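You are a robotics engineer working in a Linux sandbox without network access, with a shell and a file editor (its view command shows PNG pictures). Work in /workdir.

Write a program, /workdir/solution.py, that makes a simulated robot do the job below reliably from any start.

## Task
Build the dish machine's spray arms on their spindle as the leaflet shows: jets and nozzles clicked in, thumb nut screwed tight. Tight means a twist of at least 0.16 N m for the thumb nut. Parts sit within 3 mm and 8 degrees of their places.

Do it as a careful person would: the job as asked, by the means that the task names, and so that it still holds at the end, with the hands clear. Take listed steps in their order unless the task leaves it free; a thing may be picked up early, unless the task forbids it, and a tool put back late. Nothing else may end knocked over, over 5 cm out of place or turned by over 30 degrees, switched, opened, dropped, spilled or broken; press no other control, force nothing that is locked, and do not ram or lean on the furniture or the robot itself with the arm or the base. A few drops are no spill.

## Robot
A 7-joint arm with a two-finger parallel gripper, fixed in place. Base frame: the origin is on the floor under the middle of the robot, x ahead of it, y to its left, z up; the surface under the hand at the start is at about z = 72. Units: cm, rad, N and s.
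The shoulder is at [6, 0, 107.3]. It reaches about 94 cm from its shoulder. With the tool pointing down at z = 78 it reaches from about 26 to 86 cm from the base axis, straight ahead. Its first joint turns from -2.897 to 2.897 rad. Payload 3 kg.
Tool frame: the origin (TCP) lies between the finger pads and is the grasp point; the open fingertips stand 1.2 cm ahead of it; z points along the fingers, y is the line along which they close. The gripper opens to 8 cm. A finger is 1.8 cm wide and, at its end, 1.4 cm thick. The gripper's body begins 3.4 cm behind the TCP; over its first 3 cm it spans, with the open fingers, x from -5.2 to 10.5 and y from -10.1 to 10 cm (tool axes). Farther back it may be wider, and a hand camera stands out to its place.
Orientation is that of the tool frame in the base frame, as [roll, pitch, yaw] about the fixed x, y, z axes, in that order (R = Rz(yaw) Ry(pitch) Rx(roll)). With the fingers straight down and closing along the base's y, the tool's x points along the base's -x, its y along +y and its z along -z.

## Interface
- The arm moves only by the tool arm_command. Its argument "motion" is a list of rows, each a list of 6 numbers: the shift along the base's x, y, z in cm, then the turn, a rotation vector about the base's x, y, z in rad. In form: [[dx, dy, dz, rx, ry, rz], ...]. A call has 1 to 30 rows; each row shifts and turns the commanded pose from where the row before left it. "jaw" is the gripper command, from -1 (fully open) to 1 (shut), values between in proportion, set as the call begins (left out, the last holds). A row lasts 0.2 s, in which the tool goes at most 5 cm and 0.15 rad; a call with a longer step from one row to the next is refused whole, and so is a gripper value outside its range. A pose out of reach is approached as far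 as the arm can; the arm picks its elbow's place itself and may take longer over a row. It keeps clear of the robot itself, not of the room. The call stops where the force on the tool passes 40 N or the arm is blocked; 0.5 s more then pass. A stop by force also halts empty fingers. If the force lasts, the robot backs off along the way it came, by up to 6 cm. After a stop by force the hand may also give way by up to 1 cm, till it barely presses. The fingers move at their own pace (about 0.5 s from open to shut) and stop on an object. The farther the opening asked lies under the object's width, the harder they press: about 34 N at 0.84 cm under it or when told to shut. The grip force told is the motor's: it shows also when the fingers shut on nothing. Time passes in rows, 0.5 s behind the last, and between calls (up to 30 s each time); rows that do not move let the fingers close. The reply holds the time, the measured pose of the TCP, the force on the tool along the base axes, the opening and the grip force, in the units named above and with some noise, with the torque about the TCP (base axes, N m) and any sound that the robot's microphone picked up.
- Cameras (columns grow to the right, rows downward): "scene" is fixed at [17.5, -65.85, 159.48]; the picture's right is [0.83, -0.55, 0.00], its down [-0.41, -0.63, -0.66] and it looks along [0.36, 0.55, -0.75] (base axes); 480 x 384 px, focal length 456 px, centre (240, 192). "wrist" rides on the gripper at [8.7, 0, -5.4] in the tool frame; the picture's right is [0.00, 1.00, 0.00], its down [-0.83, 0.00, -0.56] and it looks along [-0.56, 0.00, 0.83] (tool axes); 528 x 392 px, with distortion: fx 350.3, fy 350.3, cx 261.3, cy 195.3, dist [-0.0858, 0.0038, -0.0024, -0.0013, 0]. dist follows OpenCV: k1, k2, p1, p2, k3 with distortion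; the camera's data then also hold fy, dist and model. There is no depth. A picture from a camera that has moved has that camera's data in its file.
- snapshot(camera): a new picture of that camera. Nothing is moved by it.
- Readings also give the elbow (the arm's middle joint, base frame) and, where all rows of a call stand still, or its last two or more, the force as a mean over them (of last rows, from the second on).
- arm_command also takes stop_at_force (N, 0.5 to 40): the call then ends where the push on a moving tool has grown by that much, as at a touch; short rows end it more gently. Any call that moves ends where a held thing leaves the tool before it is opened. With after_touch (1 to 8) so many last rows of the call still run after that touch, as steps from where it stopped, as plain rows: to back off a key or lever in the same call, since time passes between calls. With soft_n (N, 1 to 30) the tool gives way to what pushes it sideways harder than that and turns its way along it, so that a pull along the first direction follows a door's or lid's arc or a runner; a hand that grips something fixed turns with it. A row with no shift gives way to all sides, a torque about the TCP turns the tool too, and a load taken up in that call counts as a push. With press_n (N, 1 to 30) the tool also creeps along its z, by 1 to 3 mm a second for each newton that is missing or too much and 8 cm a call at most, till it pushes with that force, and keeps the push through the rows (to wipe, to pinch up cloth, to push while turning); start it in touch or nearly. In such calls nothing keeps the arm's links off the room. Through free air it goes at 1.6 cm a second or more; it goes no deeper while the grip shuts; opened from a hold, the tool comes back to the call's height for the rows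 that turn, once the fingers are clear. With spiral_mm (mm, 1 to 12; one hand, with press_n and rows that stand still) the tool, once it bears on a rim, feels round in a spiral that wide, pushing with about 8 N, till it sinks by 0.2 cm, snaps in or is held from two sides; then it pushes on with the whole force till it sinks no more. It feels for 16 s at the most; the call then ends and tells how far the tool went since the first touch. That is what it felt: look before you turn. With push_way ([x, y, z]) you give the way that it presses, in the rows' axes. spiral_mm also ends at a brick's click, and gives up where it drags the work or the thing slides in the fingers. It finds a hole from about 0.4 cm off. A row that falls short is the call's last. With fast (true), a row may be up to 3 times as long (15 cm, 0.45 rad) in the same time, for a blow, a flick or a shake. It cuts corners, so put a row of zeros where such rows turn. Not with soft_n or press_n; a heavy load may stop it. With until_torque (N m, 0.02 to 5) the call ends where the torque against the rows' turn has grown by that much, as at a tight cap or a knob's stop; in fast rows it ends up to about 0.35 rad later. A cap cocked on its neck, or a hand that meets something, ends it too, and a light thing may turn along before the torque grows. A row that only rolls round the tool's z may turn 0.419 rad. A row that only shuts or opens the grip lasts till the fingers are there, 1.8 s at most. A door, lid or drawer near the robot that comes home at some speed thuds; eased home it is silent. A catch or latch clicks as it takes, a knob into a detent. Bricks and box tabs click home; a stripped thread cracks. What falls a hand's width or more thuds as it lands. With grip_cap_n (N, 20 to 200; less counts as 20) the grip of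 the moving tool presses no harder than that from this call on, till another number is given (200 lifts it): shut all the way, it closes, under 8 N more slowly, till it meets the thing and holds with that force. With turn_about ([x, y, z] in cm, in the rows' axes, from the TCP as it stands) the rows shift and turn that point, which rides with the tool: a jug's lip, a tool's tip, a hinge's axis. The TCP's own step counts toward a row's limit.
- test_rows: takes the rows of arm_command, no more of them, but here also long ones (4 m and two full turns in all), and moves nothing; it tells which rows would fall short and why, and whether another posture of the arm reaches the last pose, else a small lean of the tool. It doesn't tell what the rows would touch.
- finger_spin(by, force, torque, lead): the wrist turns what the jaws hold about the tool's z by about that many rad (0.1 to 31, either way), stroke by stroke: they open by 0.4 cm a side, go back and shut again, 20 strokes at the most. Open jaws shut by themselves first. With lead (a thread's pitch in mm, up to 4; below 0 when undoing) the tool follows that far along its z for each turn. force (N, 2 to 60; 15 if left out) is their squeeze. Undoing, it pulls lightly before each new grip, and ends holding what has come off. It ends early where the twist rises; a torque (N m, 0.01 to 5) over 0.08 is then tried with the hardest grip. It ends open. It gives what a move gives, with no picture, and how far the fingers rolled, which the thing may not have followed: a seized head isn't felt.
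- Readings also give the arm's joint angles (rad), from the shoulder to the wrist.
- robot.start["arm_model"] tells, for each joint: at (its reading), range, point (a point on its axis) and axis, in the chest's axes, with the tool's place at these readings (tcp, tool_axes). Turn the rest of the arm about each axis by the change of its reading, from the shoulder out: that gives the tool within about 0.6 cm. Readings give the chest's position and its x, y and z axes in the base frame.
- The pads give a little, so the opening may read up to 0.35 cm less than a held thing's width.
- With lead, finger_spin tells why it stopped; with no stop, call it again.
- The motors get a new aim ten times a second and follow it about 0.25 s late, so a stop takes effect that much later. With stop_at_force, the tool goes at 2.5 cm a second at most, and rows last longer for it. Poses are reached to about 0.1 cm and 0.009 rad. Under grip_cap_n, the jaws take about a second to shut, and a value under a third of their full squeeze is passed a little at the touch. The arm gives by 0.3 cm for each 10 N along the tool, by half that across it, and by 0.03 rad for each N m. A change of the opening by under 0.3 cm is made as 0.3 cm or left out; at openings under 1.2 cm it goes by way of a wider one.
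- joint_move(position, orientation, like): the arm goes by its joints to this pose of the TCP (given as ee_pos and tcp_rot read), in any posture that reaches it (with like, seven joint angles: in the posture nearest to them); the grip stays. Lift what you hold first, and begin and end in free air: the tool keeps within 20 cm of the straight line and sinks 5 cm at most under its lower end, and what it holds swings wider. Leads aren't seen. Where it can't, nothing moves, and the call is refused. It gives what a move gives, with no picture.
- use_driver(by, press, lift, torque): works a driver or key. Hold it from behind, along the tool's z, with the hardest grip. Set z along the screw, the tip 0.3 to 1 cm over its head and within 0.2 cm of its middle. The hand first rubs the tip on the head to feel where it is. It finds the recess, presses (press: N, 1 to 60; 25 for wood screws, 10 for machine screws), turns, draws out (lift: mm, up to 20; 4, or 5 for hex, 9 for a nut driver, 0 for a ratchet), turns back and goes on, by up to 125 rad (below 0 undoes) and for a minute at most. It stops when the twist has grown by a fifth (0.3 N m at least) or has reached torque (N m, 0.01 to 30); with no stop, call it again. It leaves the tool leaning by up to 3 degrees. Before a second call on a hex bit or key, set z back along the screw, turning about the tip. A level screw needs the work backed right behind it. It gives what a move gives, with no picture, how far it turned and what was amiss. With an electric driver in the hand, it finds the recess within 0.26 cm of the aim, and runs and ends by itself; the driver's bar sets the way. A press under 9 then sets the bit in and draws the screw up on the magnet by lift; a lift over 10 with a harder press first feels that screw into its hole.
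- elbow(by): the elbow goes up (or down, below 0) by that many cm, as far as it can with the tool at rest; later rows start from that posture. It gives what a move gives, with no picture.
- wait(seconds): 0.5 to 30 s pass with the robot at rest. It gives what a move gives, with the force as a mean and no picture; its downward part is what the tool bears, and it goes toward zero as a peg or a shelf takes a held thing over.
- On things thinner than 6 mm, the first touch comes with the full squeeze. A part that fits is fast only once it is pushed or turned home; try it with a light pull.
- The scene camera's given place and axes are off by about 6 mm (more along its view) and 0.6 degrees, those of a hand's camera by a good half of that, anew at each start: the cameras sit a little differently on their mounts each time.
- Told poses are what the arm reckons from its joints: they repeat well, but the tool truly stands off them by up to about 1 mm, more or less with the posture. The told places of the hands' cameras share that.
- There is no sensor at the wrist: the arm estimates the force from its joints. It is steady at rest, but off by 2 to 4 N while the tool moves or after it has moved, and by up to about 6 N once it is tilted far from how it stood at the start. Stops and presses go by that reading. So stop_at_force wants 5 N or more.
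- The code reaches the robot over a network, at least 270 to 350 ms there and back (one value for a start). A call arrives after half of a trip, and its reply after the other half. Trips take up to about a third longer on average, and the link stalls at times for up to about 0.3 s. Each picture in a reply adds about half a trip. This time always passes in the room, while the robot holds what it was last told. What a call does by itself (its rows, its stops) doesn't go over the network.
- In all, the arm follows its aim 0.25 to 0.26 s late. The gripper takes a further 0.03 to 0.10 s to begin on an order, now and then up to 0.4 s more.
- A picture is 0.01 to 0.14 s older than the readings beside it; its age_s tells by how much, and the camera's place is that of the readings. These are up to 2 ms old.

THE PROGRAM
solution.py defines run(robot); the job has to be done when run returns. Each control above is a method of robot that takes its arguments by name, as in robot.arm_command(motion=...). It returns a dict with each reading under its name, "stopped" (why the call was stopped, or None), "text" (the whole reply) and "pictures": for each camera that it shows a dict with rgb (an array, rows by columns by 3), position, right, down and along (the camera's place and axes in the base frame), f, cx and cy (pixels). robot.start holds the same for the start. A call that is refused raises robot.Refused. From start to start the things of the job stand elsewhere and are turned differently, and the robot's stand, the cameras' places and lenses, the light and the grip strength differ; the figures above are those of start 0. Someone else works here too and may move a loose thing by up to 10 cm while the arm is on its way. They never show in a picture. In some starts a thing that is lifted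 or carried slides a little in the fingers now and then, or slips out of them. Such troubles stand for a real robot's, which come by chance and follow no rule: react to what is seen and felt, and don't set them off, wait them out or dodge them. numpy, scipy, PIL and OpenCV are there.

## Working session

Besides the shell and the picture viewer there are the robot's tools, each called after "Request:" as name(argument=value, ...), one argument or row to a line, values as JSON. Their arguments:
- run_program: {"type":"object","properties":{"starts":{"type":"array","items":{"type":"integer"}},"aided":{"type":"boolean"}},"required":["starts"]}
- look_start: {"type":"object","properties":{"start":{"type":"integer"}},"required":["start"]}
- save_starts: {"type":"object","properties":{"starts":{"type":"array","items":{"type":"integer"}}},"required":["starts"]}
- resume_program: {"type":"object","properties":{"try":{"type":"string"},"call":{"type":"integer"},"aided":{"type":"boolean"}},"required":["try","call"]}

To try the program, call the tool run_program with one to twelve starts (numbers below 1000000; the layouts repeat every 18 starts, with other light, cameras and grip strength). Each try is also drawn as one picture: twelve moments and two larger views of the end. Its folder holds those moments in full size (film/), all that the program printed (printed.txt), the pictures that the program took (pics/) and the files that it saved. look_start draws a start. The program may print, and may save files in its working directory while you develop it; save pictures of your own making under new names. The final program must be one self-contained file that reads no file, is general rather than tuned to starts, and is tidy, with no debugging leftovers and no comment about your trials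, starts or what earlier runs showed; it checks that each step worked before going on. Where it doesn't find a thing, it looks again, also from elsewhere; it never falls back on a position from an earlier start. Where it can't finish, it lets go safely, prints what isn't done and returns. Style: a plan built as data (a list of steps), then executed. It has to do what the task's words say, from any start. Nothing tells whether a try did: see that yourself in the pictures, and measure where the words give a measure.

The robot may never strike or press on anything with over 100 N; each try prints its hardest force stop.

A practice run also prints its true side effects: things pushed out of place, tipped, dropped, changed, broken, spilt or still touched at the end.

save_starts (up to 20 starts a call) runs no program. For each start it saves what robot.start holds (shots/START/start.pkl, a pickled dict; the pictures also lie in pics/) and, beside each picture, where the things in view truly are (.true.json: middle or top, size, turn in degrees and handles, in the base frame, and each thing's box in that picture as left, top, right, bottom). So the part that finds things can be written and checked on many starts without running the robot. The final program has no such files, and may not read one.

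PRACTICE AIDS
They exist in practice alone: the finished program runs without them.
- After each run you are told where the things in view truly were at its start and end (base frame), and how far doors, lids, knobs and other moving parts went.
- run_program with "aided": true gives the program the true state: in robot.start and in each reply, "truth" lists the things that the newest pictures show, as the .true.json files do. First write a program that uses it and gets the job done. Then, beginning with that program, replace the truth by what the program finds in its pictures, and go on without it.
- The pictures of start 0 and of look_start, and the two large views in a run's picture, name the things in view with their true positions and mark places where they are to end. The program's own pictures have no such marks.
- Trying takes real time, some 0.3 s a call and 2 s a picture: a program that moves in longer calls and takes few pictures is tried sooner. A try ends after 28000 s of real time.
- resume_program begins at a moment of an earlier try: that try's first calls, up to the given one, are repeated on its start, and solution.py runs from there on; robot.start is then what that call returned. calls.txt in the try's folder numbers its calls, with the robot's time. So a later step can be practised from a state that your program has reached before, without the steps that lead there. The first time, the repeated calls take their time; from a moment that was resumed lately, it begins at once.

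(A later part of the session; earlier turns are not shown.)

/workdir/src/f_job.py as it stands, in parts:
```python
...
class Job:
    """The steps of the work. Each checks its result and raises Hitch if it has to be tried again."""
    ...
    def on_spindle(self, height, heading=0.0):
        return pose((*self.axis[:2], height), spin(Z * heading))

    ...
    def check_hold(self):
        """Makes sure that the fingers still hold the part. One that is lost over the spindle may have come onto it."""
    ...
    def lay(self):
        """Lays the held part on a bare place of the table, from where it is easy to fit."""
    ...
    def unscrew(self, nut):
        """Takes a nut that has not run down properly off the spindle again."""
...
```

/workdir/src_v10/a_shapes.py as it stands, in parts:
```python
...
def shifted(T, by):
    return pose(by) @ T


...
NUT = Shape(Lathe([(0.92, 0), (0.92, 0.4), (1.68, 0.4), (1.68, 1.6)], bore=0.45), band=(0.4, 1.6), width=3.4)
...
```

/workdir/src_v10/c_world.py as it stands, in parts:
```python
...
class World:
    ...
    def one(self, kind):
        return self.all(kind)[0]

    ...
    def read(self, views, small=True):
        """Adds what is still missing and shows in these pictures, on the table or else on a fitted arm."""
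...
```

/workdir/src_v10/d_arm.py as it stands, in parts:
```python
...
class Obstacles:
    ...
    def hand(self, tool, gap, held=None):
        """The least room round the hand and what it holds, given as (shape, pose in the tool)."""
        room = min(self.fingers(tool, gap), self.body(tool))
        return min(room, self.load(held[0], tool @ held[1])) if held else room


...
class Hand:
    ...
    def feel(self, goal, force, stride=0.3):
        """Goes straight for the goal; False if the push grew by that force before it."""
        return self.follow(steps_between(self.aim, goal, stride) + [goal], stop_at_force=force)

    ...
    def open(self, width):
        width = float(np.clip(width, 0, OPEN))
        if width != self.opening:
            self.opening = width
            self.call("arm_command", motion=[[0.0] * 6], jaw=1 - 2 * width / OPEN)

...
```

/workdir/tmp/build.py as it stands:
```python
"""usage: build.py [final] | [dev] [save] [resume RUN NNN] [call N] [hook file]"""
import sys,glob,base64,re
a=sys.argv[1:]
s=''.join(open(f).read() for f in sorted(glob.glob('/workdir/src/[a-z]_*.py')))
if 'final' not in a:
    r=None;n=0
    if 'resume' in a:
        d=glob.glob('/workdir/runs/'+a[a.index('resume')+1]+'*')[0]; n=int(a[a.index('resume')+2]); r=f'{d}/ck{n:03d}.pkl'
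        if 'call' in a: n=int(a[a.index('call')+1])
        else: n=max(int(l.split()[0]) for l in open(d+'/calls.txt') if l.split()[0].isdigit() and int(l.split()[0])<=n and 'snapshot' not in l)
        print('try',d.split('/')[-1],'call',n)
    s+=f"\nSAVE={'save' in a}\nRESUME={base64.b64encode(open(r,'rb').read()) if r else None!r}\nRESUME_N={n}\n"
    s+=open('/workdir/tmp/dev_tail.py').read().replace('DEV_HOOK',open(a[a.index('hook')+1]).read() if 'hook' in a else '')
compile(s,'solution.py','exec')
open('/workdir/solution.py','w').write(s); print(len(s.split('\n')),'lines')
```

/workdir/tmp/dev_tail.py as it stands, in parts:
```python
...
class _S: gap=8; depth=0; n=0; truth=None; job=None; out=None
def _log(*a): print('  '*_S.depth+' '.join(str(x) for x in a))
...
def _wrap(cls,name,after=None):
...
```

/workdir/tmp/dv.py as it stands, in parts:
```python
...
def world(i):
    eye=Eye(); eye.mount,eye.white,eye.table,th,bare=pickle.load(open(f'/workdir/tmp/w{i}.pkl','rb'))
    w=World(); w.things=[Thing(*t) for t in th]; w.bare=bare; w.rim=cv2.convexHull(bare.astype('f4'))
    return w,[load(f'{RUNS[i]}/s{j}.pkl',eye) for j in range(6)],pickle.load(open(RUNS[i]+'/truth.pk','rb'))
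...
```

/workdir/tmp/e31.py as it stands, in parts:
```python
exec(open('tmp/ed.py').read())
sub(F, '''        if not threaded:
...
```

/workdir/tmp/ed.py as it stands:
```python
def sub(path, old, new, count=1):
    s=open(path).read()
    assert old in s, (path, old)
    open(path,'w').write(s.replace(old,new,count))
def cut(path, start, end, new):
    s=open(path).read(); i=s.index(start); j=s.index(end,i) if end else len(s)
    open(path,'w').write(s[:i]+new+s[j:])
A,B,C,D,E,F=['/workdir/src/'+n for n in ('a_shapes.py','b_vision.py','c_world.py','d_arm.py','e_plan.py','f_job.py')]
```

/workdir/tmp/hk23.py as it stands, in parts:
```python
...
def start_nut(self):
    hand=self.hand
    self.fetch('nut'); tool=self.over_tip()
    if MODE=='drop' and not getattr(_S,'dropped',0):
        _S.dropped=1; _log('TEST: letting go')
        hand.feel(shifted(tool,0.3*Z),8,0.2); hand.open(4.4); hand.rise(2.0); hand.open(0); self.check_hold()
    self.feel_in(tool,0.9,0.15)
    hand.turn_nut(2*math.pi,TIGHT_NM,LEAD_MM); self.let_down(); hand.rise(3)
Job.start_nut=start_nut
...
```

```bash
cd /workdir && for r in 070_start454 070_start205; do echo == $r; awk '/step 2 /{f=1} f' runs/$r/log.txt | grep -E "EXP|TEST|HITCH|= spin|sits|=====|limit|look_at_hold|> lay" | cut -c1-200; done; grep -B6 -A8 "limit" runs/070_start454/log.txt | cut -c1-260
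```

```text
== 070_start454
===== step 2 thumb nut screwed tight after call 16 cpu=43
      = look_at_hold o=[ 0.01 -0.    1.82] pitch=0.1 y=0.00 nut@[ 51.97 -32.26  79.61] tilt=0 s=0.71 | err=[-0.03 -0.16 -0.09] ttilt=0 tyaw=41.0 (0.3s)
      = look_at_hold o=[0.01 0.   1.82] pitch=0.1 y=0.00 nut@[61.44 -6.08 87.74] tilt=0 s=0.62 | err=[ 0.04 -0.08 -0.06] ttilt=0 tyaw=85.0 (0.6s)
      = sits True washer@[ 60.23 -38.47  74.49] tilt=1 s=0.55 | err=[ 0.03 -0.17 -0.31] ttilt=0 tyaw=-88.0 (0.0s)
      = look_at_hold o=[ 0.   -0.    1.82] pitch=0.0 y=0.00 nut@[61.44 -6.08 87.73] tilt=0 s=0.62 | err=[ 0.04 -0.08 -0.07] ttilt=0 tyaw=85.0 (0.5s)
  EXP [61.57 -6.03 86.24] [([61.5, -6.0, 85.0], 0)] 
    #49 arm_co {'motion': 1, 'jaw': np.float64(1.0)} t=155.5 p=[61.49, -5.95, 85.11] F=[-0.5, 1.6, 1.1] gap=3.28  stopped in row 1: the force on the tool passed its limit at 40 N (the readings are fro
    EXP [61.51 -5.99 85.36] [([61.5, -6.0, 84.7], 0)] 
    EXP [61.53 -6.02 85.42] [([61.5, -6.0, 84.5], 0)] 
    EXP [61.45 -6.01 85.34] [([61.5, -6.0, 84.4], 0)] the twist at the wrist rose to the torque asked for
    = spin_nut the twist at the wrist rose to the torque asked for (0.3s)
    = sits True nut@[61.44 -6.03 84.3 ] tilt=0 s=0.73 | err=[-0.06 -0.03 -0.1 ] ttilt=0 tyaw=91.0 (0.0s)
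===== step 3 again after call 64 cpu=51
TEST: again
    EXP [61.45 -6.   85.15] [([61.5, -6.0, 84.4], 0)] the twist at the wrist rose to the torque asked for
    = spin_nut the twist at the wrist rose to the torque asked for (0.1s)
    = sits True nut@[61.44 -6.03 84.3 ] tilt=0 s=0.70 | err=[-0.06 -0.03 -0.1 ] ttilt=0 tyaw=91.0 (0.0s)
===== step 4 undo after call 73 cpu=51
TEST: undo
    EXP [61.48 -6.01 85.91] [([61.5, -6.0, 84.6], 0)] 
    EXP [61.48 -6.   85.99] [([61.5, -6.0, 84.9], 0)] 
    EXP [61.46 -5.99 86.42] [([61.5, -6.0, 85.7], 0)] it has come off its thread and is still held
    = spin_nut it has come off its thread and is still held (0.3s)
===== step 5 thumb nut screwed tight after call 91 cpu=52
      = look_at_hold o=[-0.02  0.02  2.16] pitch=1.3 y=-0.00 nut@[61.39 -5.98 87.65] tilt=1 s=0.73 | err=[-0.11  0.02 -0.25] ttilt=1 tyaw=68.0 (0.4s)
      = look_at_hold o=[-0.03  0.02  2.17] pitch=1.4 y=-0.00 nut@[61.39 -5.98 87.64] tilt=1 s=0.73 | err=[-0.11  0.02 -0.26] ttilt=1 tyaw=68.0 (0.4s)
  EXP [61.48 -6.02 86.28] [([61.5, -6.0, 85.0], 0)] 
    EXP [61.53 -6.03 85.31] [([61.5, -6.0, 84.7], 0)] 
    EXP [61.51 -5.97 85.27] [([61.5, -6.0, 84.5], 0)] 
    EXP [61.53 -5.97 85.26] [([61.5, -6.0, 84.4], 0)] the twist at the wrist rose to the torque asked for
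    = spin_nut the twist at the wrist rose to the torque asked for (0.3s)
    = sits True nut@[61.42 -6.03 84.3 ] tilt=0 s=0.69 | err=[-0.08 -0.03 -0.1 ] ttilt=0 tyaw=66.0 (0.0s)
===== step 6 drop after call 121 cpu=53
TEST: undo+drop
    EXP [61.48 -5.97 85.94] [([61.5, -6.0, 84.6], 0)] 
    EXP [61.49 -5.97 85.89] [([61.5, -6.0, 84.9], 0)] 
    EXP [61.43 -5.98 86.47] [([61.5, -6.0, 85.6], 1)] it has come off its thread and is still held
    = spin_nut it has come off its thread and is still held (0.3s)
===== step 7 thumb nut screwed tight after call 139 cpu=53
      = look_at_hold o=[-0.03  0.04  1.8 ] pitch=1.5 y=-0.01 nut@[61.44 -5.96 88.08] tilt=1 s=0.74 | err=[-0.06  0.04 -0.12] ttilt=1 tyaw=129.0 (0.4s)
      = look_at_hold o=[-0.04  0.03  1.81] pitch=1.6 y=-0.01 nut@[61.44 -5.94 88.06] tilt=1 s=0.78 | err=[-0.06  0.06 -0.14] ttilt=1 tyaw=129.0 (0.4s)
  TEST: letting go
  !! HITCH screw the nut has slipped out of the fingers
===== step 7 thumb nut screwed tight after call 151 cpu=54
    EXP [61.48 -6.08 85.37] [([61.5, -6.0, 84.9], 0)] 
    EXP [61.55 -5.94 85.42] [([61.5, -6.0, 84.6], 0)] 
    EXP [61.51 -6.02 85.41] [([61.5, -6.0, 84.4], 0)] the twist at the wrist rose to the torque asked for
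    = spin_nut the twist at the wrist rose to the torque asked for (0.3s)
    = sits True nut@[61.44 -6.04 84.3 ] tilt=0 s=0.67 | err=[-0.06 -0.04 -0.1 ] ttilt=0 tyaw=127.0 (0.0s)
== 070_start205
===== step 2 thumb nut screwed tight after call 18 cpu=50
      = look_at_hold o=[-0.   -0.    1.45] pitch=1.0 y=-0.00 nut@[ 35.15 -59.54  77.74] tilt=1 s=0.57 | err=[ 0.05 -0.04 -0.06] ttilt=0 tyaw=-121.0 (0.5s)
      = look_at_hold o=[-0.01 -0.01  1.45] pitch=0.9 y=-0.00 nut@[ 42.93 -51.01  87.73] tilt=0 s=0.71 | err=[ 0.03 -0.01 -0.07] ttilt=1 tyaw=-106.0 (0.4s)
      = sits True washer@[ 20.75 -71.87  74.6 ] tilt=3 s=0.73 | err=[ 0.15  0.13 -0.2 ] ttilt=0 tyaw=-137.0 (0.0s)
      = look_at_hold o=[-0.01 -0.01  1.45] pitch=0.9 y=-0.00 nut@[ 42.93 -51.02  87.73] tilt=0 s=0.73 | err=[ 0.03 -0.02 -0.07] ttilt=1 tyaw=-106.0 (0.4s)
  EXP [ 42.87 -51.21  85.64] [([42.8, -51.3, 85.0], 0)] 
    EXP [ 42.82 -51.32  84.87] [([42.8, -51.3, 84.7], 0)] 
    EXP [ 42.75 -51.21  84.78] [([42.8, -51.3, 84.5], 0)] 
    EXP [ 42.82 -51.31  85.02] [([42.8, -51.3, 84.4], 0)] the twist at the wrist rose to the torque asked for
    = spin_nut the twist at the wrist rose to the torque asked for (0.3s)
    = sits True nut@[ 42.9  -51.13  84.3 ] tilt=0 s=0.69 | err=[ 0.1   0.17 -0.1 ] ttilt=0 tyaw=-105.0 (0.0s)
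===== step 3 again after call 67 cpu=57
TEST: again
    EXP [ 42.84 -51.1   85.14] [([42.8, -51.3, 84.4], 0)] the twist at the wrist rose to the torque asked for
    = spin_nut the twist at the wrist rose to the torque asked for (0.2s)
    = sits True nut@[ 42.9  -51.13  84.3 ] tilt=0 s=0.69 | err=[ 0.1   0.17 -0.1 ] ttilt=0 tyaw=-105.0 (0.0s)
===== step 4 undo after call 76 cpu=57
TEST: undo
    EXP [ 42.81 -51.28  86.18] [([42.8, -51.3, 84.6], 0)] 
    EXP [ 42.8  -51.27  86.01] [([42.8, -51.3, 84.9], 0)] 
    EXP [ 42.85 -51.26  86.01] [([42.8, -51.3, 85.1], 0)] 
    EXP [ 42.84 -51.25  86.36] [([42.8, -51.2, 85.6], 0)] it has come off its thread and is still held
    = spin_nut it has come off its thread and is still held (0.3s)
===== step 5 thumb nut screwed tight after call 99 cpu=57
      = look_at_hold o=[ 0.12 -0.1   1.42] pitch=1.0 y=0.00 nut@[ 42.89 -51.22  88.32] tilt=1 s=0.51 | err=[ 0.19 -0.02  0.12] ttilt=0 tyaw=106.0 (0.4s)
      = look_at_hold o=[ 0.11 -0.09  1.42] pitch=0.9 y=0.01 nut@[ 42.88 -51.23  88.33] tilt=1 s=0.56 | err=[ 0.18 -0.03  0.13] ttilt=0 tyaw=106.0 (0.4s)
  EXP [ 42.83 -51.23  85.71] [([42.8, -51.3, 85.0], 0)] 
    EXP [ 42.81 -51.25  84.79] [([42.8, -51.3, 84.7], 0)] 
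    EXP [ 42.84 -51.26  84.82] [([42.8, -51.3, 84.5], 0)] 
    EXP [ 42.9  -51.24  85.01] [([42.8, -51.3, 84.4], 0)] the twist at the wrist rose to the torque asked for
    = spin_nut the twist at the wrist rose to the torque asked for (0.3s)
    = sits True nut@[ 42.89 -51.12  84.3 ] tilt=0 s=0.72 | err=[ 0.09  0.18 -0.1 ] ttilt=0 tyaw=104.0 (0.0s)
===== step 6 drop after call 129 cpu=59
TEST: undo+drop
    EXP [ 42.78 -51.25  86.1 ] [([42.8, -51.3, 84.6], 0)] 
    EXP [ 42.86 -51.21  86.14] [([42.8, -51.3, 84.9], 0)] 
    EXP [ 42.81 -51.24  86.19] [([42.8, -51.3, 85.1], 0)] 
    EXP [ 42.82 -51.34  86.35] [([42.8, -51.3, 85.1], 0)] 
    EXP [ 42.82 -51.27  86.45] [([42.8, -51.3, 85.1], 0)] 
    EXP [ 42.92 -51.33  86.42] [([42.8, -51.3, 85.1], 0)] 
    EXP [ 42.89 -51.28  86.46] [([42.8, -51.3, 85.1], 0)] 
    EXP [ 42.86 -51.28  86.39] [([42.8, -51.3, 85.1], 0)] 
    = spin_nut  (0.7s)
===== step 7 thumb nut screwed tight after call 173 cpu=59
    EXP [ 42.83 -51.24  84.78] [([42.8, -51.3, 84.9], 0)] 
    EXP [ 42.84 -51.21  84.87] [([42.8, -51.3, 84.6], 0)] 
    EXP [ 42.95 -51.27  84.8 ] [([42.8, -51.3, 84.4], 0)] the twist at the wrist rose to the torque asked for
    = spin_nut the twist at the wrist rose to the torque asked for (0.6s)
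    = sits True nut@[ 42.9  -51.13  84.3 ] tilt=0 s=0.68 | err=[ 0.1   0.17 -0.1 ] ttilt=0 tyaw=180.0 (0.0s)
    #44 arm_co {'motion': 1, 'jaw': np.float64(-0.57)} t=146.8 p=[61.57, -6.03, 86.24] F=[-0.4, 1.8, -0.8] gap=6.26   
  #45 arm_co {'motion': 4} t=148.4 p=[61.55, -6.07, 89.18] F=[-0.1, 0.7, 1.8] gap=6.26   
  > spin_nut nut@[61.44 -6.03 84.3 ] tilt=0 s=0.62 | err=[-0.06 -0.03 -0.7 ] ttilt=0 tyaw=89.0 1.65 0.3 1.25
    #46 arm_co {'motion': 5} t=150.3 p=[61.43, -6.06, 88.07] F=[-0.8, -0.3, 0.6] gap=6.26   
    #47 arm_co {'motion': 1, 'jaw': np.float64(-0.25)} t=151.4 p=[61.43, -6.06, 88.07] F=[-0.7, -0.4, 0.8] gap=4.96   
    #48 arm_co {'motion': 11, 'stop_at_force': np.int64(8)} t=154.4 p=[61.41, -6.06, 85.12] F=[-1.0, 1.4, 1.5] gap=4.96   
    #49 arm_co {'motion': 1, 'jaw': np.float64(1.0)} t=155.5 p=[61.49, -5.95, 85.11] F=[-0.5, 1.6, 1.1] gap=3.28  stopped in row 1: the force on the tool passed its limit at 40 N (the readings are from after the stop); the commanded pose is now the measured on
    #50 finger {'by': np.float64(13.0), 'force': np.int64(15), 'torque': np.float64(0.3), 'lead': np.float64(1.25)} t=206.6 p=[61.51, -5.99, 85.36] F=[-1.7, -0.7, -0.8] gap=5.07 M=[0.07, -0.01, 0.04]  ['stops so far: 1, the hardest at 40 N', 'fingers rolled: 1
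    #51 snapshot
    EXP [61.51 -5.99 85.36] [([61.5, -6.0, 84.7], 0)] 
    #52 arm_co {'motion': 1, 'jaw': np.float64(-0.25)} t=208.1 p=[61.51, -5.99, 85.36] F=[-1.8, -1.0, -0.9] gap=5.07   ['stops so far: 1, the hardest at 40 N']
    #53 arm_co {'motion': 2, 'stop_at_force': np.int64(8)} t=209.4 p=[61.42, -5.96, 85.15] F=[-1.2, 0.1, -0.6] gap=5.07   ['stops so far: 1, the hardest at 40 N']
    #54 arm_co {'motion': 1, 'jaw': np.float64(1.0)} t=211.1 p=[61.5, -5.94, 85.19] F=[0.2, 3.0, 1.2] gap=3.26   ['stops so far: 1, the hardest at 40 N']
    #55 finger {'by': np.float64(13.0), 'force': np.int64(15), 'torque': np.float64(0.3), 'lead': np.float64(1.25)} t=261.9 p=[61.53, -6.02, 85.42] F=[-1.2, -1.0, 2.0] gap=5.07 M=[0.1, 0.09, -0.06]  ['stops so far: 1, the hardest at 40 N', 'fingers rolled: 13.
    #56 snapshot
```

```bash
cd /workdir && cat > tmp/e32.py <<'EOF'
exec(open('tmp/ed.py').read())
sub(F, '''            hand.open(0)
            if abs(hand.gap - NUT.width) > 0.45:
''', '''            hand.open(NUT.width - 0.45)
            if abs(hand.gap - NUT.width) > 0.3:
''')
EOF
python tmp/e32.py && cat >> tmp/hk23.py <<'EOF'
def away(self):
    _log('TEST: nut laid aside but believed on the spindle')
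    nut=self.world.one('nut'); self.unscrew(nut); self.lay(); self.held=None
    nut.at,nut.fitted=self.on_spindle(self.top),True
Job.away=away
PLAN=PLAN[:3]+[('away',away),PLAN[2]]
EOF
python tmp/build.py dev hook tmp/hk23.py
```

```text
2672 lines
```

Request:
run_program(
  starts=[454,205,316],
  aided=true,
)

```text
start 454: the program ran to its end; ended at 850 s after 157 calls; force stops 0; side effects: none; picture: runs/071_start454/film.png
truly, at the start (base frame, cm): arm bearing middle [56.8, 21.1, 74.4], turned 101.0 degrees; wash arm middle [68.5, 20.0, 73.2], turned -90.0 degrees; arm spacer middle [51.5, -5.0, 73.1], turned 7.0 degrees; rinse arm middle [69.6, -42.7, 73.0], turned -102.0 degrees; thrust washer middle [60.2, -38.3, 74.8], turned -88.0 degrees; red jet middle [76.0, 14.8, 73.0], turned 166.0 degrees; blue jet middle [42.1, 11.6, 73.0], turned -48.0 degrees; blue jet middle [44.4, 24.8, 73.0], turned -64.0 degrees; red jet middle [77.0, -6.1, 73.0], turned 13.0 degrees; rinse nozzle middle [50.5, 3.1, 72.7], turned 129.0 degrees; rinse nozzle middle [65.3, -5.7, 73.3], turned 131.0 degrees; rinse nozzle middle [48.6, -41.1, 72.7], turned 179.0 degrees; rinse nozzle middle [50.5, -24.8, 72.7], turned 164.0 degrees; thumb nut middle [52.0, -32.1, 74.7], turned 40.0 degrees; jet rack middle [58.5, 18.1, 73.2], turned -90.0 degrees
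truly, at the end (base frame, cm): arm bearing middle [56.8, 21.1, 74.4], turned 101.0 degrees; wash arm middle [68.5, 20.0, 73.2], turned -90.0 degrees; arm spacer middle [51.5, -5.0, 73.1], turned 7.0 degrees; rinse arm middle [69.6, -42.7, 73.0], turned -102.0 degrees; thrust washer middle [60.2, -38.3, 74.8], turned -88.0 degrees; red jet middle [76.0, 14.8, 73.0], turned 166.0 degrees; blue jet middle [42.1, 11.6, 73.0], turned -48.0 degrees; blue jet middle [44.4, 24.8, 73.0], turned -64.0 degrees; red jet middle [77.0, -6.1, 73.0], turned 13.0 degrees; rinse nozzle middle [50.5, 3.1, 72.7], turned 129.0 degrees; rinse nozzle middle [65.3, -5.7, 73.3], turned 131.0 degrees; rinse nozzle middle [48.6, -41.1, 72.7], turned 179.0 degrees; rinse nozzle middle [50.5, -24.8, 72.7], turned 164.0 degrees; thumb nut middle [61.5, -6.0, 84.4], turned -46.0 degrees; jet rack middle [58.5, 18.1, 73.2], turned -90.0 degrees; spray arm leaflet middle [91.8, -4.7, 85.3], turned -91.0 degrees
Hitch: the fingers do not find the nut on the spindle
Hitch: the nut is not where it was
The spray arms are built.

start 205: the program ran to its end; ended at 1026 s after 228 calls; force stops 0; side effects: none; picture: runs/071_start205/film.png
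truly, at the start (base frame, cm): arm bearing middle [73.6, -39.5, 72.5], turned -56.0 degrees; wash arm middle [65.3, -36.8, 73.2], turned -135.0 degrees; arm spacer middle [39.9, -44.4, 73.1], turned -114.0 degrees; rinse arm middle [29.5, -74.6, 73.0], turned -137.0 degrees; thrust washer middle [20.6, -72.0, 74.8], turned -137.0 degrees; red jet middle [50.2, -53.7, 73.0], turned 90.0 degrees; blue jet middle [37.6, -36.3, 73.0], turned 66.0 degrees; blue jet middle [32.7, -38.7, 73.0], turned -130.0 degrees; red jet middle [56.6, -18.1, 73.0], turned -69.0 degrees; rinse nozzle middle [21.7, -48.9, 72.7], turned 32.0 degrees; rinse nozzle middle [32.3, -51.7, 72.7], turned 39.0 degrees; rinse nozzle middle [15.7, -54.7, 72.7], turned 142.0 degrees; rinse nozzle middle [8.4, -62.3, 72.7], turned 47.0 degrees; thumb nut middle [35.1, -59.6, 72.8], turned -121.0 degrees; jet rack middle [58.3, -30.1, 73.2], turned -135.0 degrees
truly, at the end (base frame, cm): wash arm middle [65.3, -36.8, 73.2], turned -135.0 degrees; arm spacer middle [39.9, -44.4, 73.1], turned -114.0 degrees; rinse arm middle [29.5, -74.6, 73.0], turned -137.0 degrees; thrust washer middle [20.6, -72.0, 74.8], turned -137.0 degrees; red jet middle [50.2, -53.7, 73.0], turned 90.0 degrees; blue jet middle [37.6, -36.3, 73.0], turned 66.0 degrees; blue jet middle [32.7, -38.7, 73.0], turned -130.0 degrees; red jet middle [56.6, -18.1, 73.0], turned -69.0 degrees; rinse nozzle middle [21.7, -48.9, 72.7], turned 32.0 degrees; rinse nozzle middle [32.3, -51.7, 72.7], turned 39.0 degrees; rinse nozzle middle [15.7, -54.7, 72.7], turned 142.0 degrees; rinse nozzle middle [8.4, -62.3, 72.7], turned 47.0 degrees; thumb nut middle [42.8, -51.3, 84.4], turned 149.0 degrees; spray arm leaflet middle [65.5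, -67.2, 85.3], turned -136.0 degrees; jet rack middle [58.3, -30.1, 73.2], turned -135.0 degrees; nozzle rack middle [21.6, -67.2, 73.3], turned -137.0 degrees
Hitch: the fingers do not find the nut on the spindle
Hitch: the nut is not where it was
Hitch: the nut is not where it was
Hitch: the fingers do not find the nut on the spindle
Hitch: the nut is not where it was
The spray arms are built.

start 316: the program ran to its end; ended at 1082 s after 243 calls; force stops 0; side effects: none; picture: runs/071_start316/film.png
truly, at the start (base frame, cm): arm bearing middle [47.5, 74.9, 72.5], turned -6.0 degrees; wash arm middle [19.1, 62.9, 73.2], turned 45.0 degrees; arm spacer middle [23.1, 56.3, 73.1], turned 13.0 degrees; rinse arm middle [56.0, 35.7, 73.0], turned -179.0 degrees; thrust washer middle [78.7, 20.7, 74.8], turned -45.0 degrees; red jet middle [40.5, 40.1, 73.0], turned -55.0 degrees; blue jet middle [43.9, 65.3, 73.0], turned 14.0 degrees; blue jet middle [51.4, 62.6, 73.0], turned -40.0 degrees; red jet middle [55.9, 55.6, 73.0], turned -113.0 degrees; rinse nozzle middle [79.8, 31.5, 72.7], turned -38.0 degrees; rinse nozzle middle [84.8, 32.3, 72.7], turned 14.0 degrees; rinse nozzle middle [67.5, 43.5, 72.7], turned -103.0 degrees; rinse nozzle middle [76.0, 7.7, 72.7], turned -133.0 degrees; thumb nut middle [73.7, 31.2, 73.4], turned -117.0 degrees; jet rack middle [37.1, 58.3, 73.2], turned -45.0 degrees
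truly, at the end (base frame, cm): arm spacer middle [23.1, 56.3, 73.1], turned 13.0 degrees; rinse arm middle [56.0, 35.7, 73.0], turned -179.0 degrees; thrust washer middle [78.7, 20.7, 74.8], turned -45.0 degrees; red jet middle [40.5, 40.1, 73.0], turned -55.0 degrees; blue jet middle [51.4, 62.6, 73.0], turned -40.0 degrees; red jet middle [55.9, 55.6, 73.0], turned -113.0 degrees; rinse nozzle middle [79.8, 31.5, 72.7], turned -38.0 degrees; rinse nozzle middle [84.8, 32.3, 72.7], turned 14.0 degrees; rinse nozzle middle [67.5, 43.5, 72.7], turned -103.0 degrees; rinse nozzle middle [76.0, 7.7, 72.7], turned -133.0 degrees; thumb nut middle [58.3, 42.8, 84.4], turned -91.0 degrees; spray arm leaflet middle [77.2, 58.5, 85.3], turned -46.0 degrees; jet rack middle [37.1, 58.3, 73.2], turned -45.0 degrees; nozzle rack middle [73.9, 21.5, 73.3], turned -45.0 degrees
Hitch: the arm did not get through: stopped in row 6: the held thing left the tool; the commanded pose is now 
Hitch: the nut is not where it was
Hitch: the fingers do not find the nut on the spindle
Hitch: the nut is not where it was
The spray arms are built.
```

```bash
cd /workdir && for r in 071_start205 071_start316; do echo == $r; awk '/step 2 /{f=1} f' runs/$r/log.txt | grep -E "EXP|TEST|Hitch|= spin|sits|=====|limit|left the|> lay|recognise|_read|let_down" | cut -c1-175; done; grep -h "jaw': np.float64(0.26)" runs/071*/log.txt | sed 's/.*gap=//' | sort | uniq -c
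```

```text
== 071_start205
===== step 2 thumb nut screwed tight after call 18 cpu=52
      = recognise True nut@[ 35.27 -59.54  72.75] tilt=1 s=0.74 | err=[ 0.17  0.06 -0.05] ttilt=0 tyaw=-121.0 (1.1s)
    = recognise True nut@[ 35.26 -59.6   72.64] tilt=1 s=0.79 | err=[ 0.16 -0.   -0.16] ttilt=0 tyaw=-121.0 (0.4s)
    = recognise True nut@[ 35.24 -59.59  72.7 ] tilt=1 s=0.79 | err=[ 0.14  0.01 -0.1 ] ttilt=0 tyaw=-121.0 (0.7s)
  EXP [ 42.85 -51.28  85.58] [([42.8, -51.3, 85.0], 0)] 
  > let_down
    EXP [ 42.85 -51.23  84.93] [([42.8, -51.3, 84.7], 0)] 
    EXP [ 42.84 -51.22  84.85] [([42.8, -51.3, 84.5], 0)] 
    EXP [ 42.88 -51.26  84.98] [([42.8, -51.3, 84.4], 0)] the twist at the wrist rose to the torque asked for
    = spin_nut the twist at the wrist rose to the torque asked for (0.3s)
    = sits True nut@[ 42.91 -51.12  84.3 ] tilt=0 s=0.73 | err=[ 0.11  0.18 -0.1 ] ttilt=0 tyaw=-98.0 (0.0s)
===== step 3 away after call 65 cpu=59
TEST: nut laid aside but believed on the spindle
    EXP [ 42.78 -51.22  86.1 ] [([42.8, -51.3, 84.6], 0)] 
    EXP [ 42.81 -51.25  86.11] [([42.8, -51.3, 84.9], 0)] 
    EXP [ 42.84 -51.25  86.51] [([42.8, -51.2, 85.6], 0)] it has come off its thread and is still held
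    = spin_nut it has come off its thread and is still held (0.3s)
> lay
===== step 4 thumb nut screwed tight after call 89 cpu=61
Hitch: the fingers do not find the nut on the spindle
===== step 4 thumb nut screwed tight after call 96 cpu=61
      = recognise False nut@[ 42.91 -51.13  85.1 ] tilt=0 s=0.47 | err=[  0.01 -29.13  12.3 ] ttilt=0 tyaw=-105.0 (0.9s)
Hitch: the nut is not where it was
===== step 4 thumb nut screwed tight after call 104 cpu=63
  > _read
    = _read [] (18.7s)
      = recognise False nut@[ 42.66 -20.73  73.67] tilt=100 s=0.44 | err=[-0.24  1.27  0.87] ttilt=0 tyaw=-105.0 (1.2s)
Hitch: the nut is not where it was
===== step 4 thumb nut screwed tight after call 117 cpu=86
  > _read
    = _read [] (10.5s)
      = recognise True nut@[ 43.02 -21.91  72.76] tilt=1 s=0.76 | err=[ 0.12  0.09 -0.04] ttilt=0 tyaw=-105.0 (0.9s)
    = recognise True nut@[ 43.   -22.01  72.66] tilt=1 s=0.76 | err=[ 0.1  -0.01 -0.14] ttilt=0 tyaw=-105.0 (0.4s)
    = recognise True nut@[ 42.98 -22.    72.68] tilt=1 s=0.77 | err=[ 0.08 -0.   -0.12] ttilt=0 tyaw=-105.0 (0.8s)
  EXP [ 42.99 -51.23  85.96] [([51.5, -56.7, 72.8], 0)] the grip shut on nothing
  > let_down
Hitch: the fingers do not find the nut on the spindle
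===== step 4 thumb nut screwed tight after call 166 cpu=104
      = recognise False nut@[ 42.91 -51.13  85.1 ] tilt=0 s=0.75 | err=[-8.59  5.57 12.3 ] ttilt=0 tyaw=137.0 (1.3s)
Hitch: the nut is not where it was
===== step 4 thumb nut screwed tight after call 174 cpu=107
  > _read
    = _read [] (21.2s)
      = recognise True nut@[ 51.56 -56.66  72.71] tilt=1 s=0.78 | err=[ 0.06  0.04 -0.09] ttilt=0 tyaw=137.0 (0.9s)
    = recognise True nut@[ 51.6  -56.71  72.68] tilt=1 s=0.81 | err=[ 0.1  -0.01 -0.12] ttilt=0 tyaw=137.0 (0.4s)
    = recognise True nut@[ 51.6  -56.68  72.75] tilt=1 s=0.82 | err=[ 0.1   0.02 -0.05] ttilt=0 tyaw=137.0 (0.9s)
  EXP [ 42.81 -51.21  85.43] [([42.8, -51.3, 85.0], 0)] 
  > let_down
    EXP [ 42.85 -51.21  84.83] [([42.8, -51.3, 84.7], 0)] 
    EXP [ 42.85 -51.22  84.75] [([42.8, -51.3, 84.5], 0)] 
    EXP [ 42.8  -51.24  85.  ] [([42.8, -51.3, 84.4], 0)] the twist at the wrist rose to the torque asked for
    = spin_nut the twist at the wrist rose to the torque asked for (0.3s)
    = sits True nut@[ 42.91 -51.13  84.3 ] tilt=0 s=0.69 | err=[ 0.11  0.17 -0.1 ] ttilt=0 tyaw=149.0 (0.0s)
== 071_start316
===== step 2 thumb nut screwed tight after call 16 cpu=43
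      = recognise True nut@[73.7  31.14 73.44] tilt=43 s=0.71 | err=[ 0.   -0.06  0.04] ttilt=43 tyaw=-117.0 (1.2s)
    = recognise True nut@[73.72 31.11 73.42] tilt=44 s=0.71 | err=[ 0.02 -0.09  0.02] ttilt=43 tyaw=-117.0 (0.4s)
    = recognise True nut@[73.74 31.13 73.39] tilt=43 s=0.71 | err=[ 0.04 -0.07 -0.01] ttilt=43 tyaw=-117.0 (0.8s)
  > lay
      = recognise True nut@[56.41 13.08 73.62] tilt=90 s=0.72 | err=[ 0.01 -0.02  0.02] ttilt=90 tyaw=-90.0 (1.2s)
    = recognise True nut@[56.31 13.08 73.55] tilt=91 s=0.72 | err=[-0.09 -0.02 -0.05] ttilt=90 tyaw=-90.0 (0.4s)
    = recognise True nut@[56.39 13.07 73.64] tilt=92 s=0.72 | err=[-0.01 -0.03  0.04] ttilt=90 tyaw=-90.0 (0.8s)
    #59 arm_co {'motion': 7} t=181.8 p=[56.95, 13.04, 79.3] F=[1.6, 0.4, -2.1] gap=0.0  stopped in row 6: the held thing left the tool; the commanded pose is now the measured 
    !! HITCH take the arm did not get through: stopped in row 6: the held thing left the tool; the commanded pose is now the measured one
  !! HITCH screw the arm did not get through: stopped in row 6: the held thing left the tool; the commanded pose is now the measured one
> recover the arm did not get through: stopped in row 6: the held thing left the tool; the commanded pose is now the measured one
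Hitch: the arm did not get through: stopped in row 6: the held thing left the tool; the commanded pose is now the measured one
===== step 2 thumb nut screwed tight after call 60 cpu=67
  > _read
    = _read [] (7.4s)
      = recognise False nut@[58.5  26.18 73.12] tilt=44 s=0.48 | err=[ 1.2   0.18 -0.58] ttilt=90 tyaw=88.0 (1.2s)
Hitch: the nut is not where it was
===== step 2 thumb nut screwed tight after call 72 cpu=77
  > _read
    = _read [] (15.4s)
      = recognise True nut@[57.3  26.01 73.68] tilt=90 s=0.68 | err=[-0.    0.01 -0.02] ttilt=90 tyaw=88.0 (1.3s)
    = recognise True nut@[57.17 26.   73.61] tilt=91 s=0.68 | err=[-0.13  0.   -0.09] ttilt=90 tyaw=88.0 (0.4s)
    = recognise True nut@[57.21 25.99 73.67] tilt=92 s=0.68 | err=[-0.09 -0.01 -0.03] ttilt=90 tyaw=88.0 (0.8s)
  > lay
      = recognise True nut@[56.1  13.9  72.84] tilt=1 s=0.80 | err=[ 0.   -0.    0.04] ttilt=0 tyaw=-55.0 (1.3s)
    = recognise True nut@[56.   13.94 72.67] tilt=1 s=0.80 | err=[-0.1   0.04 -0.13] ttilt=0 tyaw=-55.0 (0.4s)
    = recognise True nut@[56.01 13.94 72.72] tilt=1 s=0.80 | err=[-0.09  0.04 -0.08] ttilt=0 tyaw=-55.0 (0.7s)
  EXP [58.31 42.75 85.58] [([58.3, 42.8, 85.0], 0)] 
  > let_down
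    EXP [58.38 42.76 84.91] [([58.3, 42.8, 84.7], 0)] 
    EXP [58.39 42.76 84.82] [([58.3, 42.8, 84.5], 0)] 
    EXP [58.41 42.82 85.01] [([58.3, 42.8, 84.4], 0)] the twist at the wrist rose to the torque asked for
    = spin_nut the twist at the wrist rose to the torque asked for (0.3s)
    = sits True nut@[58.39 42.74 84.3 ] tilt=0 s=0.77 | err=[ 0.09 -0.06 -0.1 ] ttilt=0 tyaw=-13.0 (0.0s)
===== step 3 away after call 148 cpu=111
TEST: nut laid aside but believed on the spindle
    EXP [58.4  42.71 85.88] [([58.3, 42.8, 84.6], 0)] 
    EXP [58.4  42.73 85.89] [([58.3, 42.8, 84.9], 0)] 
    EXP [58.38 42.72 86.06] [([58.3, 42.7, 85.1], 0)] 
    EXP [58.39 42.73 86.18] [([58.3, 42.7, 85.6], 0)] it has come off its thread and is still held
    = spin_nut it has come off its thread and is still held (0.4s)
> lay
===== step 4 thumb nut screwed tight after call 177 cpu=113
Hitch: the fingers do not find the nut on the spindle
===== step 4 thumb nut screwed tight after call 185 cpu=113
      = recognise False nut@[58.41 42.75 85.1 ] tilt=0 s=0.62 | err=[ 2.51 28.75 12.3 ] ttilt=0 tyaw=-105.0 (1.0s)
Hitch: the nut is not where it was
===== step 4 thumb nut screwed tight after call 192 cpu=115
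  > _read
    = _read [] (13.8s)
      = recognise True nut@[55.97 13.96 72.83] tilt=1 s=0.78 | err=[ 0.07 -0.04  0.03] ttilt=0 tyaw=-105.0 (1.2s)
    = recognise True nut@[56.04 13.9  72.69] tilt=1 s=0.81 | err=[ 0.14 -0.1  -0.11] ttilt=0 tyaw=-105.0 (0.4s)
    = recognise True nut@[56.04 13.91 72.73] tilt=1 s=0.83 | err=[ 0.14 -0.09 -0.07] ttilt=0 tyaw=-105.0 (0.9s)
  EXP [58.34 42.76 85.57] [([58.3, 42.8, 85.0], 0)] 
  > let_down
    EXP [58.43 42.72 84.89] [([58.3, 42.8, 84.7], 0)] 
    EXP [58.43 42.69 84.86] [([58.3, 42.8, 84.5], 0)] 
    EXP [58.34 42.72 85.1 ] [([58.3, 42.8, 84.4], 0)] the twist at the wrist rose to the torque asked for
    = spin_nut the twist at the wrist rose to the torque asked for (0.3s)
    = sits True nut@[58.41 42.75 84.3 ] tilt=0 s=0.64 | err=[ 0.11 -0.05 -0.1 ] ttilt=0 tyaw=-91.0 (0.0s)
      1 2.94   
      1 2.95   
      2 2.96   
      9 3.26   
      2 3.27   
     12 3.28   
      1 3.33   
      1 3.35   
      2 3.37   
      1 3.38   
      1 3.4   
```

```bash
cd /workdir && grep -n -B22 "the grip shut on nothing" runs/071_start205/log.txt | head -26 | cut -c1-230
```

```text
247-    #138 arm_co {'motion': 16} t=664.5 p=[42.83, -51.15, 88.47] F=[-1.4, 2.6, -1.2] gap=3.27   
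248-      #139 snapshot
249-      = look_at_hold o=[ 0.03 -0.    1.47] pitch=0.5 y=-0.01 nut@[ 42.87 -51.11  87.79] tilt=0 s=0.74 | err=[ 0.07 -0.01 -0.01] ttilt=1 tyaw=-90.0 (0.5s)
250-    #140 arm_co {'motion': 3} t=667.0 p=[42.83, -51.14, 88.47] F=[-1.5, 2.8, -1.3] gap=3.27   
251-      #141 snapshot
252-      = look_at_hold o=[ 0.02 -0.    1.47] pitch=0.5 y=-0.01 nut@[ 42.87 -51.12  87.8 ] tilt=1 s=0.75 | err=[ 0.07 -0.02 -0.  ] ttilt=1 tyaw=-90.0 (0.4s)
253-    #142 arm_co {'motion': 3} t=669.4 p=[42.84, -51.24, 87.49] F=[-0.4, 1.9, -1.1] gap=3.27   
254-    #143 arm_co {'motion': 4} t=671.0 p=[42.89, -51.25, 86.67] F=[-1.6, 2.0, -0.5] gap=3.27   
255-    = over_tip [ 42.9  -51.21  86.18] head=-105 pitch=0 ERR [-0.01 -0.04  0.49] (1.2s)
256-  #144 arm_co {'motion': 8, 'stop_at_force': np.int64(8)} t=673.1 p=[42.85, -51.32, 86.19] F=[-2.3, -0.4, -2.3] gap=3.27  stopped in row 6 
257-  #145 arm_co {'motion': 3} t=674.5 p=[43.28, -51.09, 86.39] F=[-3.6, 0.3, -2.4] gap=3.27   
258-  #146 arm_co {'motion': 7, 'stop_at_force': np.int64(8)} t=676.2 p=[43.27, -51.09, 86.29] F=[-3.0, 1.5, -0.6] gap=3.27  stopped in row 4 
259-  #147 arm_co {'motion': 4} t=677.8 p=[42.6, -51.25, 86.49] F=[0.4, 1.6, -2.2] gap=3.27   
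260-  #148 arm_co {'motion': 8, 'stop_at_force': np.int64(8)} t=679.6 p=[42.61, -51.26, 86.3] F=[-0.3, 2.0, 0.3] gap=3.27  stopped in row 5 
261-  #149 arm_co {'motion': 4} t=681.3 p=[42.97, -50.92, 86.43] F=[-0.5, 0.8, -2.1] gap=3.27   
262-  #150 arm_co {'motion': 8, 'stop_at_force': np.int64(8)} t=683.1 p=[43.0, -50.92, 86.3] F=[-1.5, 0.8, -0.3] gap=3.27  stopped in row 5 
263-  #151 arm_co {'motion': 4} t=684.7 p=[42.81, -51.51, 86.49] F=[-1.3, 2.4, -2.1] gap=3.27   
264-  #152 arm_co {'motion': 8, 'stop_at_force': np.int64(8)} t=686.5 p=[42.83, -51.49, 86.26] F=[-0.9, 1.9, -0.7] gap=3.27  stopped in row 5 
265-  #153 arm_co {'motion': 4} t=688.2 p=[42.72, -50.98, 86.51] F=[-0.2, 0.6, -2.1] gap=3.27   
266-  #154 arm_co {'motion': 8, 'stop_at_force': np.int64(8)} t=690.0 p=[42.74, -51.02, 86.28] F=[-0.5, 0.8, -1.7] gap=3.27  stopped in row 5 
267-  #155 arm_co {'motion': 4} t=691.7 p=[43.03, -51.38, 86.5] F=[-1.8, 1.2, -4.2] gap=3.27   
268-  #156 arm_co {'motion': 8, 'stop_at_force': np.int64(8)} t=693.5 p=[43.03, -51.39, 86.28] F=[-2.4, 1.0, -0.9] gap=3.27  stopped in row 5 
269:  #157 finger {'by': np.float64(6.28), 'force': np.int64(15), 'torque': np.float64(0.3), 'lead': np.float64(1.25)} t=713.4 p=[42.99, -51.23, 85.96] F=[-0.4, 1.5, -0.1] gap=0.74 M=[0.02, -0.04, 0.08] the grip shut on nothing ['
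270-  #158 snapshot
271:  EXP [ 42.99 -51.23  85.96] [([51.5, -56.7, 72.8], 0)] the grip shut on nothing
```

```bash
cd /workdir && cat > tmp/hk22.py <<'EOF'
for _n in ('check_bed','make_bed','confirm','let_down','start_nut'): _wrap(Job,_n)
_wrap(Job,'spin_nut',lambda s,r,*a:r)
_fi=Job.feel_in
_S.dropped=set()
def feel_in(self,tool,depth,enough):
    kind=self.held.part.kind
    if kind not in _S.dropped and kind!='nut':
        _S.dropped.add(kind); _log('TEST: letting go of',kind)
        self.hand.feel(shifted(tool,-0.35*Z),8,0.2)
        self.hand.open(self.held.width+1.0)
        self.hand.open(0)
        self.check_hold()
    return _fi(self,tool,depth,enough)
Job.feel_in=feel_in
EOF
python tmp/build.py dev hook tmp/hk22.py
```

```text
2652 lines
```

Request:
run_program(
  starts=[454],
  aided=true,
)

```text
start 454: the program ran to its end; ended at 1629 s after 723 calls; force stops 0; side effects: none; picture: runs/072_start454/film.png
truly, at the start (base frame, cm): arm bearing middle [56.8, 21.1, 74.4], turned 101.0 degrees; wash arm middle [68.5, 20.0, 73.2], turned -90.0 degrees; arm spacer middle [51.5, -5.0, 73.1], turned 7.0 degrees; rinse arm middle [69.6, -42.7, 73.0], turned -102.0 degrees; thrust washer middle [60.2, -38.3, 74.8], turned -88.0 degrees; red jet middle [76.0, 14.8, 73.0], turned 166.0 degrees; blue jet middle [42.1, 11.6, 73.0], turned -48.0 degrees; blue jet middle [44.4, 24.8, 73.0], turned -64.0 degrees; red jet middle [77.0, -6.1, 73.0], turned 13.0 degrees; rinse nozzle middle [50.5, 3.1, 72.7], turned 129.0 degrees; rinse nozzle middle [65.3, -5.7, 73.3], turned 131.0 degrees; rinse nozzle middle [48.6, -41.1, 72.7], turned 179.0 degrees; rinse nozzle middle [50.5, -24.8, 72.7], turned 164.0 degrees; thumb nut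 middle [52.0, -32.1, 74.7], turned 40.0 degrees; jet rack middle [58.5, 18.1, 73.2], turned -90.0 degrees
truly, at the end (base frame, cm): arm bearing middle [61.5, -6.0, 76.0], turned 46.0 degrees; wash arm middle [61.5, -6.0, 77.7], turned -90.0 degrees; arm spacer middle [61.5, -6.0, 80.0], turned -10.0 degrees; rinse arm middle [61.5, -5.9, 82.1], turned -2.0 degrees; thrust washer middle [61.5, -6.0, 83.3], turned -79.0 degrees; red jet middle [61.5, 6.5, 78.6], turned -57.0 degrees; blue jet middle [61.5, 0.5, 78.6], turned 173.0 degrees; blue jet middle [61.5, -12.5, 78.6], turned -174.0 degrees; red jet middle [61.5, -18.5, 78.6], turned -44.0 degrees; rinse nozzle middle [67.0, -6.2, 82.9], turned -87.0 degrees; rinse nozzle middle [56.0, -5.7, 82.8], turned -53.0 degrees; rinse nozzle middle [72.5, -6.4, 82.9], turned -99.0 degrees; rinse nozzle middle [50.5, -5.5, 82.9], turned -141.0 degrees; thumb nut middle [61.5, -6.0, 84.4], turned 60.0 degrees; nozzle rack middle [57.3, -34.3, 73.3], turned -88.0 degrees; spray arm leaflet middle [91.8, -4.7, 85.3], turned -91.0 degrees
Hitch: the bearing has slipped out of the fingers
Hitch: the wash arm has slipped out of the fingers
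Hitch: the arm did not get through: stopped in row 12: the held thing left the tool; the commanded pose is now
Hitch: the spacer has slipped out of the fingers
Hitch: the rinse arm has slipped out of the fingers
Hitch: the washer has slipped out of the fingers
The spray arms are built.
```

```bash
cd /workdir && grep -A14 "TEST" runs/072_start454/log.txt | grep -E "TEST|jaw|let_down|sits" | cut -c1-170; awk '/step 17 /{f=1} f' runs/072_start454/log.txt | grep -E "finger \{|= spin|sits|follow_arms|> turn" | cut -c1-250 | sed "s/{.*}//"; cp -r src src_v11; python tmp/build.py final; cp solution.py final_073.py
```

```text
    TEST: letting go of bearing
    #117 arm_co {'motion': 1, 'jaw': np.float64(-0.15)} t=347.5 p=[61.47, -6.09, 85.85] F=[-0.2, 0.2, -0.1] gap=4.64   
    #118 arm_co {'motion': 1, 'jaw': np.float64(1.0)} t=348.8 p=[61.57, -6.09, 85.86] F=[-0.1, 0.4, 0.0] gap=0.71   
    > let_down
      #119 arm_co {'motion': 1, 'jaw': np.float64(-0.2)} t=350.0 p=[61.57, -6.1, 85.85] F=[-0.6, 0.1, -0.1] gap=4.83   
    TEST: letting go of wash arm
    #142 arm_co {'motion': 1, 'jaw': np.float64(-0.45)} t=396.5 p=[61.58, -6.02, 86.33] F=[-1.9, 0.9, 0.5] gap=5.76   
    #143 arm_co {'motion': 1, 'jaw': np.float64(1.0)} t=398.0 p=[61.55, -6.01, 86.31] F=[-1.7, 0.8, 0.5] gap=0.0   
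    > let_down
      #144 arm_co {'motion': 1, 'jaw': np.float64(-0.5)} t=399.4 p=[61.55, -6.01, 86.32] F=[-1.9, 0.8, 0.3] gap=5.97   
    TEST: letting go of spacer
    #392 arm_co {'motion': 1, 'jaw': np.float64(0.05)} t=861.9 p=[61.66, -6.08, 86.23] F=[-1.7, 0.9, 0.8] gap=3.81   
    #393 arm_co {'motion': 1, 'jaw': np.float64(1.0)} t=863.1 p=[61.66, -6.08, 86.23] F=[-1.9, 0.8, 0.9] gap=0.0   
    > let_down
      #394 arm_co {'motion': 1, 'jaw': np.float64(0.0)} t=864.4 p=[61.66, -6.08, 86.23] F=[-1.9, 0.7, 0.8] gap=4.0   
    TEST: letting go of rinse arm
    #415 arm_co {'motion': 1, 'jaw': np.float64(-0.15)} t=903.3 p=[61.4, -5.99, 85.87] F=[-0.5, -0.3, 1.4] gap=4.57   
    #416 arm_co {'motion': 1, 'jaw': np.float64(1.0)} t=904.5 p=[61.49, -5.92, 85.89] F=[2.3, 0.0, 0.8] gap=0.73   
    > let_down
      #417 arm_co {'motion': 1, 'jaw': np.float64(-0.2)} t=905.7 p=[61.39, -6.02, 85.83] F=[-0.4, -1.4, 1.3] gap=4.81   
    TEST: letting go of washer
    #671 arm_co {'motion': 1, 'jaw': np.float64(0.0)} t=1379.8 p=[61.31, -6.13, 85.75] F=[-0.7, 0.0, -0.4] gap=4.01   
    #672 arm_co {'motion': 1, 'jaw': np.float64(1.0)} t=1381.1 p=[61.32, -6.13, 85.62] F=[-0.6, -0.5, -0.3] gap=0.71   
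    > let_down
      #673 arm_co {'motion': 1, 'jaw': np.float64(-0.05)} t=1382.3 p=[61.34, -6.11, 85.74] F=[-1.8, -0.1, -0.7] gap=4.23   
      = follow_arms wash arm s=0.00 yaw=89.7 | err=[-0.09  0.03 -0.02] ttilt=0 tyaw=-90.0; rinse arm s=0.00 yaw=177.5 | err=[-0.09 -0.   -0.04] ttilt=0 tyaw=-2.0 (0.0s)
      = follow_arms wash arm s=0.00 yaw=89.7 | err=[-0.09  0.03 -0.02] ttilt=0 tyaw=-90.0; rinse arm s=0.00 yaw=177.5 | err=[-0.09 -0.   -0.04] ttilt=0 tyaw=-2.0 (0.0s)
          = follow_arms wash arm s=0.68 yaw=90.1 | err=[-0.12  0.04 -0.07] ttilt=0 tyaw=-90.0; rinse arm s=0.65 yaw=177.6 | err=[-0.12 -0.02 -0.01] ttilt=0 tyaw=-2.0 (0.2s)
          = sits True washer@[61.44 -6.04 83.3 ] tilt=0 s=0.60 | err=[-0.06 -0.04  0.  ] ttilt=0 tyaw=-79.0 (0.2s)
    #703 finger  t=1465.0 p=[61.59, -6.02, 86.15] F=[-0.9, 1.1, 1.0] gap=5.07 M=[-0.25, 0.15, 0.04]  ['fingers rolled: 6.283', 'strokes: 3']
    #710 finger  t=1527.2 p=[61.52, -5.99, 85.36] F=[-1.2, 0.4, 0.1] gap=5.07 M=[-0.07, 0.01, 0.05]  ['fingers rolled: 13.003', 'strokes: 6']
    #714 finger  t=1582.2 p=[61.44, -5.95, 85.33] F=[-1.5, 0.9, 0.2] gap=5.07 M=[-0.13, 0.09, 0.2]  ['fingers rolled: 13.003', 'strokes: 6']
    #718 finger  t=1621.0 p=[61.53, -5.98, 85.33] F=[1.6, -1.1, 0.0] gap=5.07 M=[0.04, 0.37, -0.03] the twist at the wrist rose to the torque asked fo
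    = spin_nut the twist at the wrist rose to the torque asked for (0.2s)
    = follow_arms wash arm s=0.67 yaw=89.8 | err=[-0.04  0.04 -0.01] ttilt=0 tyaw=-90.0; rinse arm s=0.51 yaw=177.6 | err=[ 0.03 -0.02 -0.02] ttilt=0 tyaw=-2.0 (0.2s)
    = sits True nut@[61.43 -6.04 84.3 ] tilt=0 s=0.75 | err=[-0.07 -0.04 -0.1 ] ttilt=0 tyaw=60.0 (0.2s)
    = follow_arms wash arm s=0.69 yaw=89.7 | err=[-0.02  0.09 -0.01] ttilt=0 tyaw=-90.0; rinse arm s=0.76 yaw=177.7 | err=[-0.01  0.03  0.05] ttilt=0 tyaw=-2.0 (0.2s)
2493 lines
```

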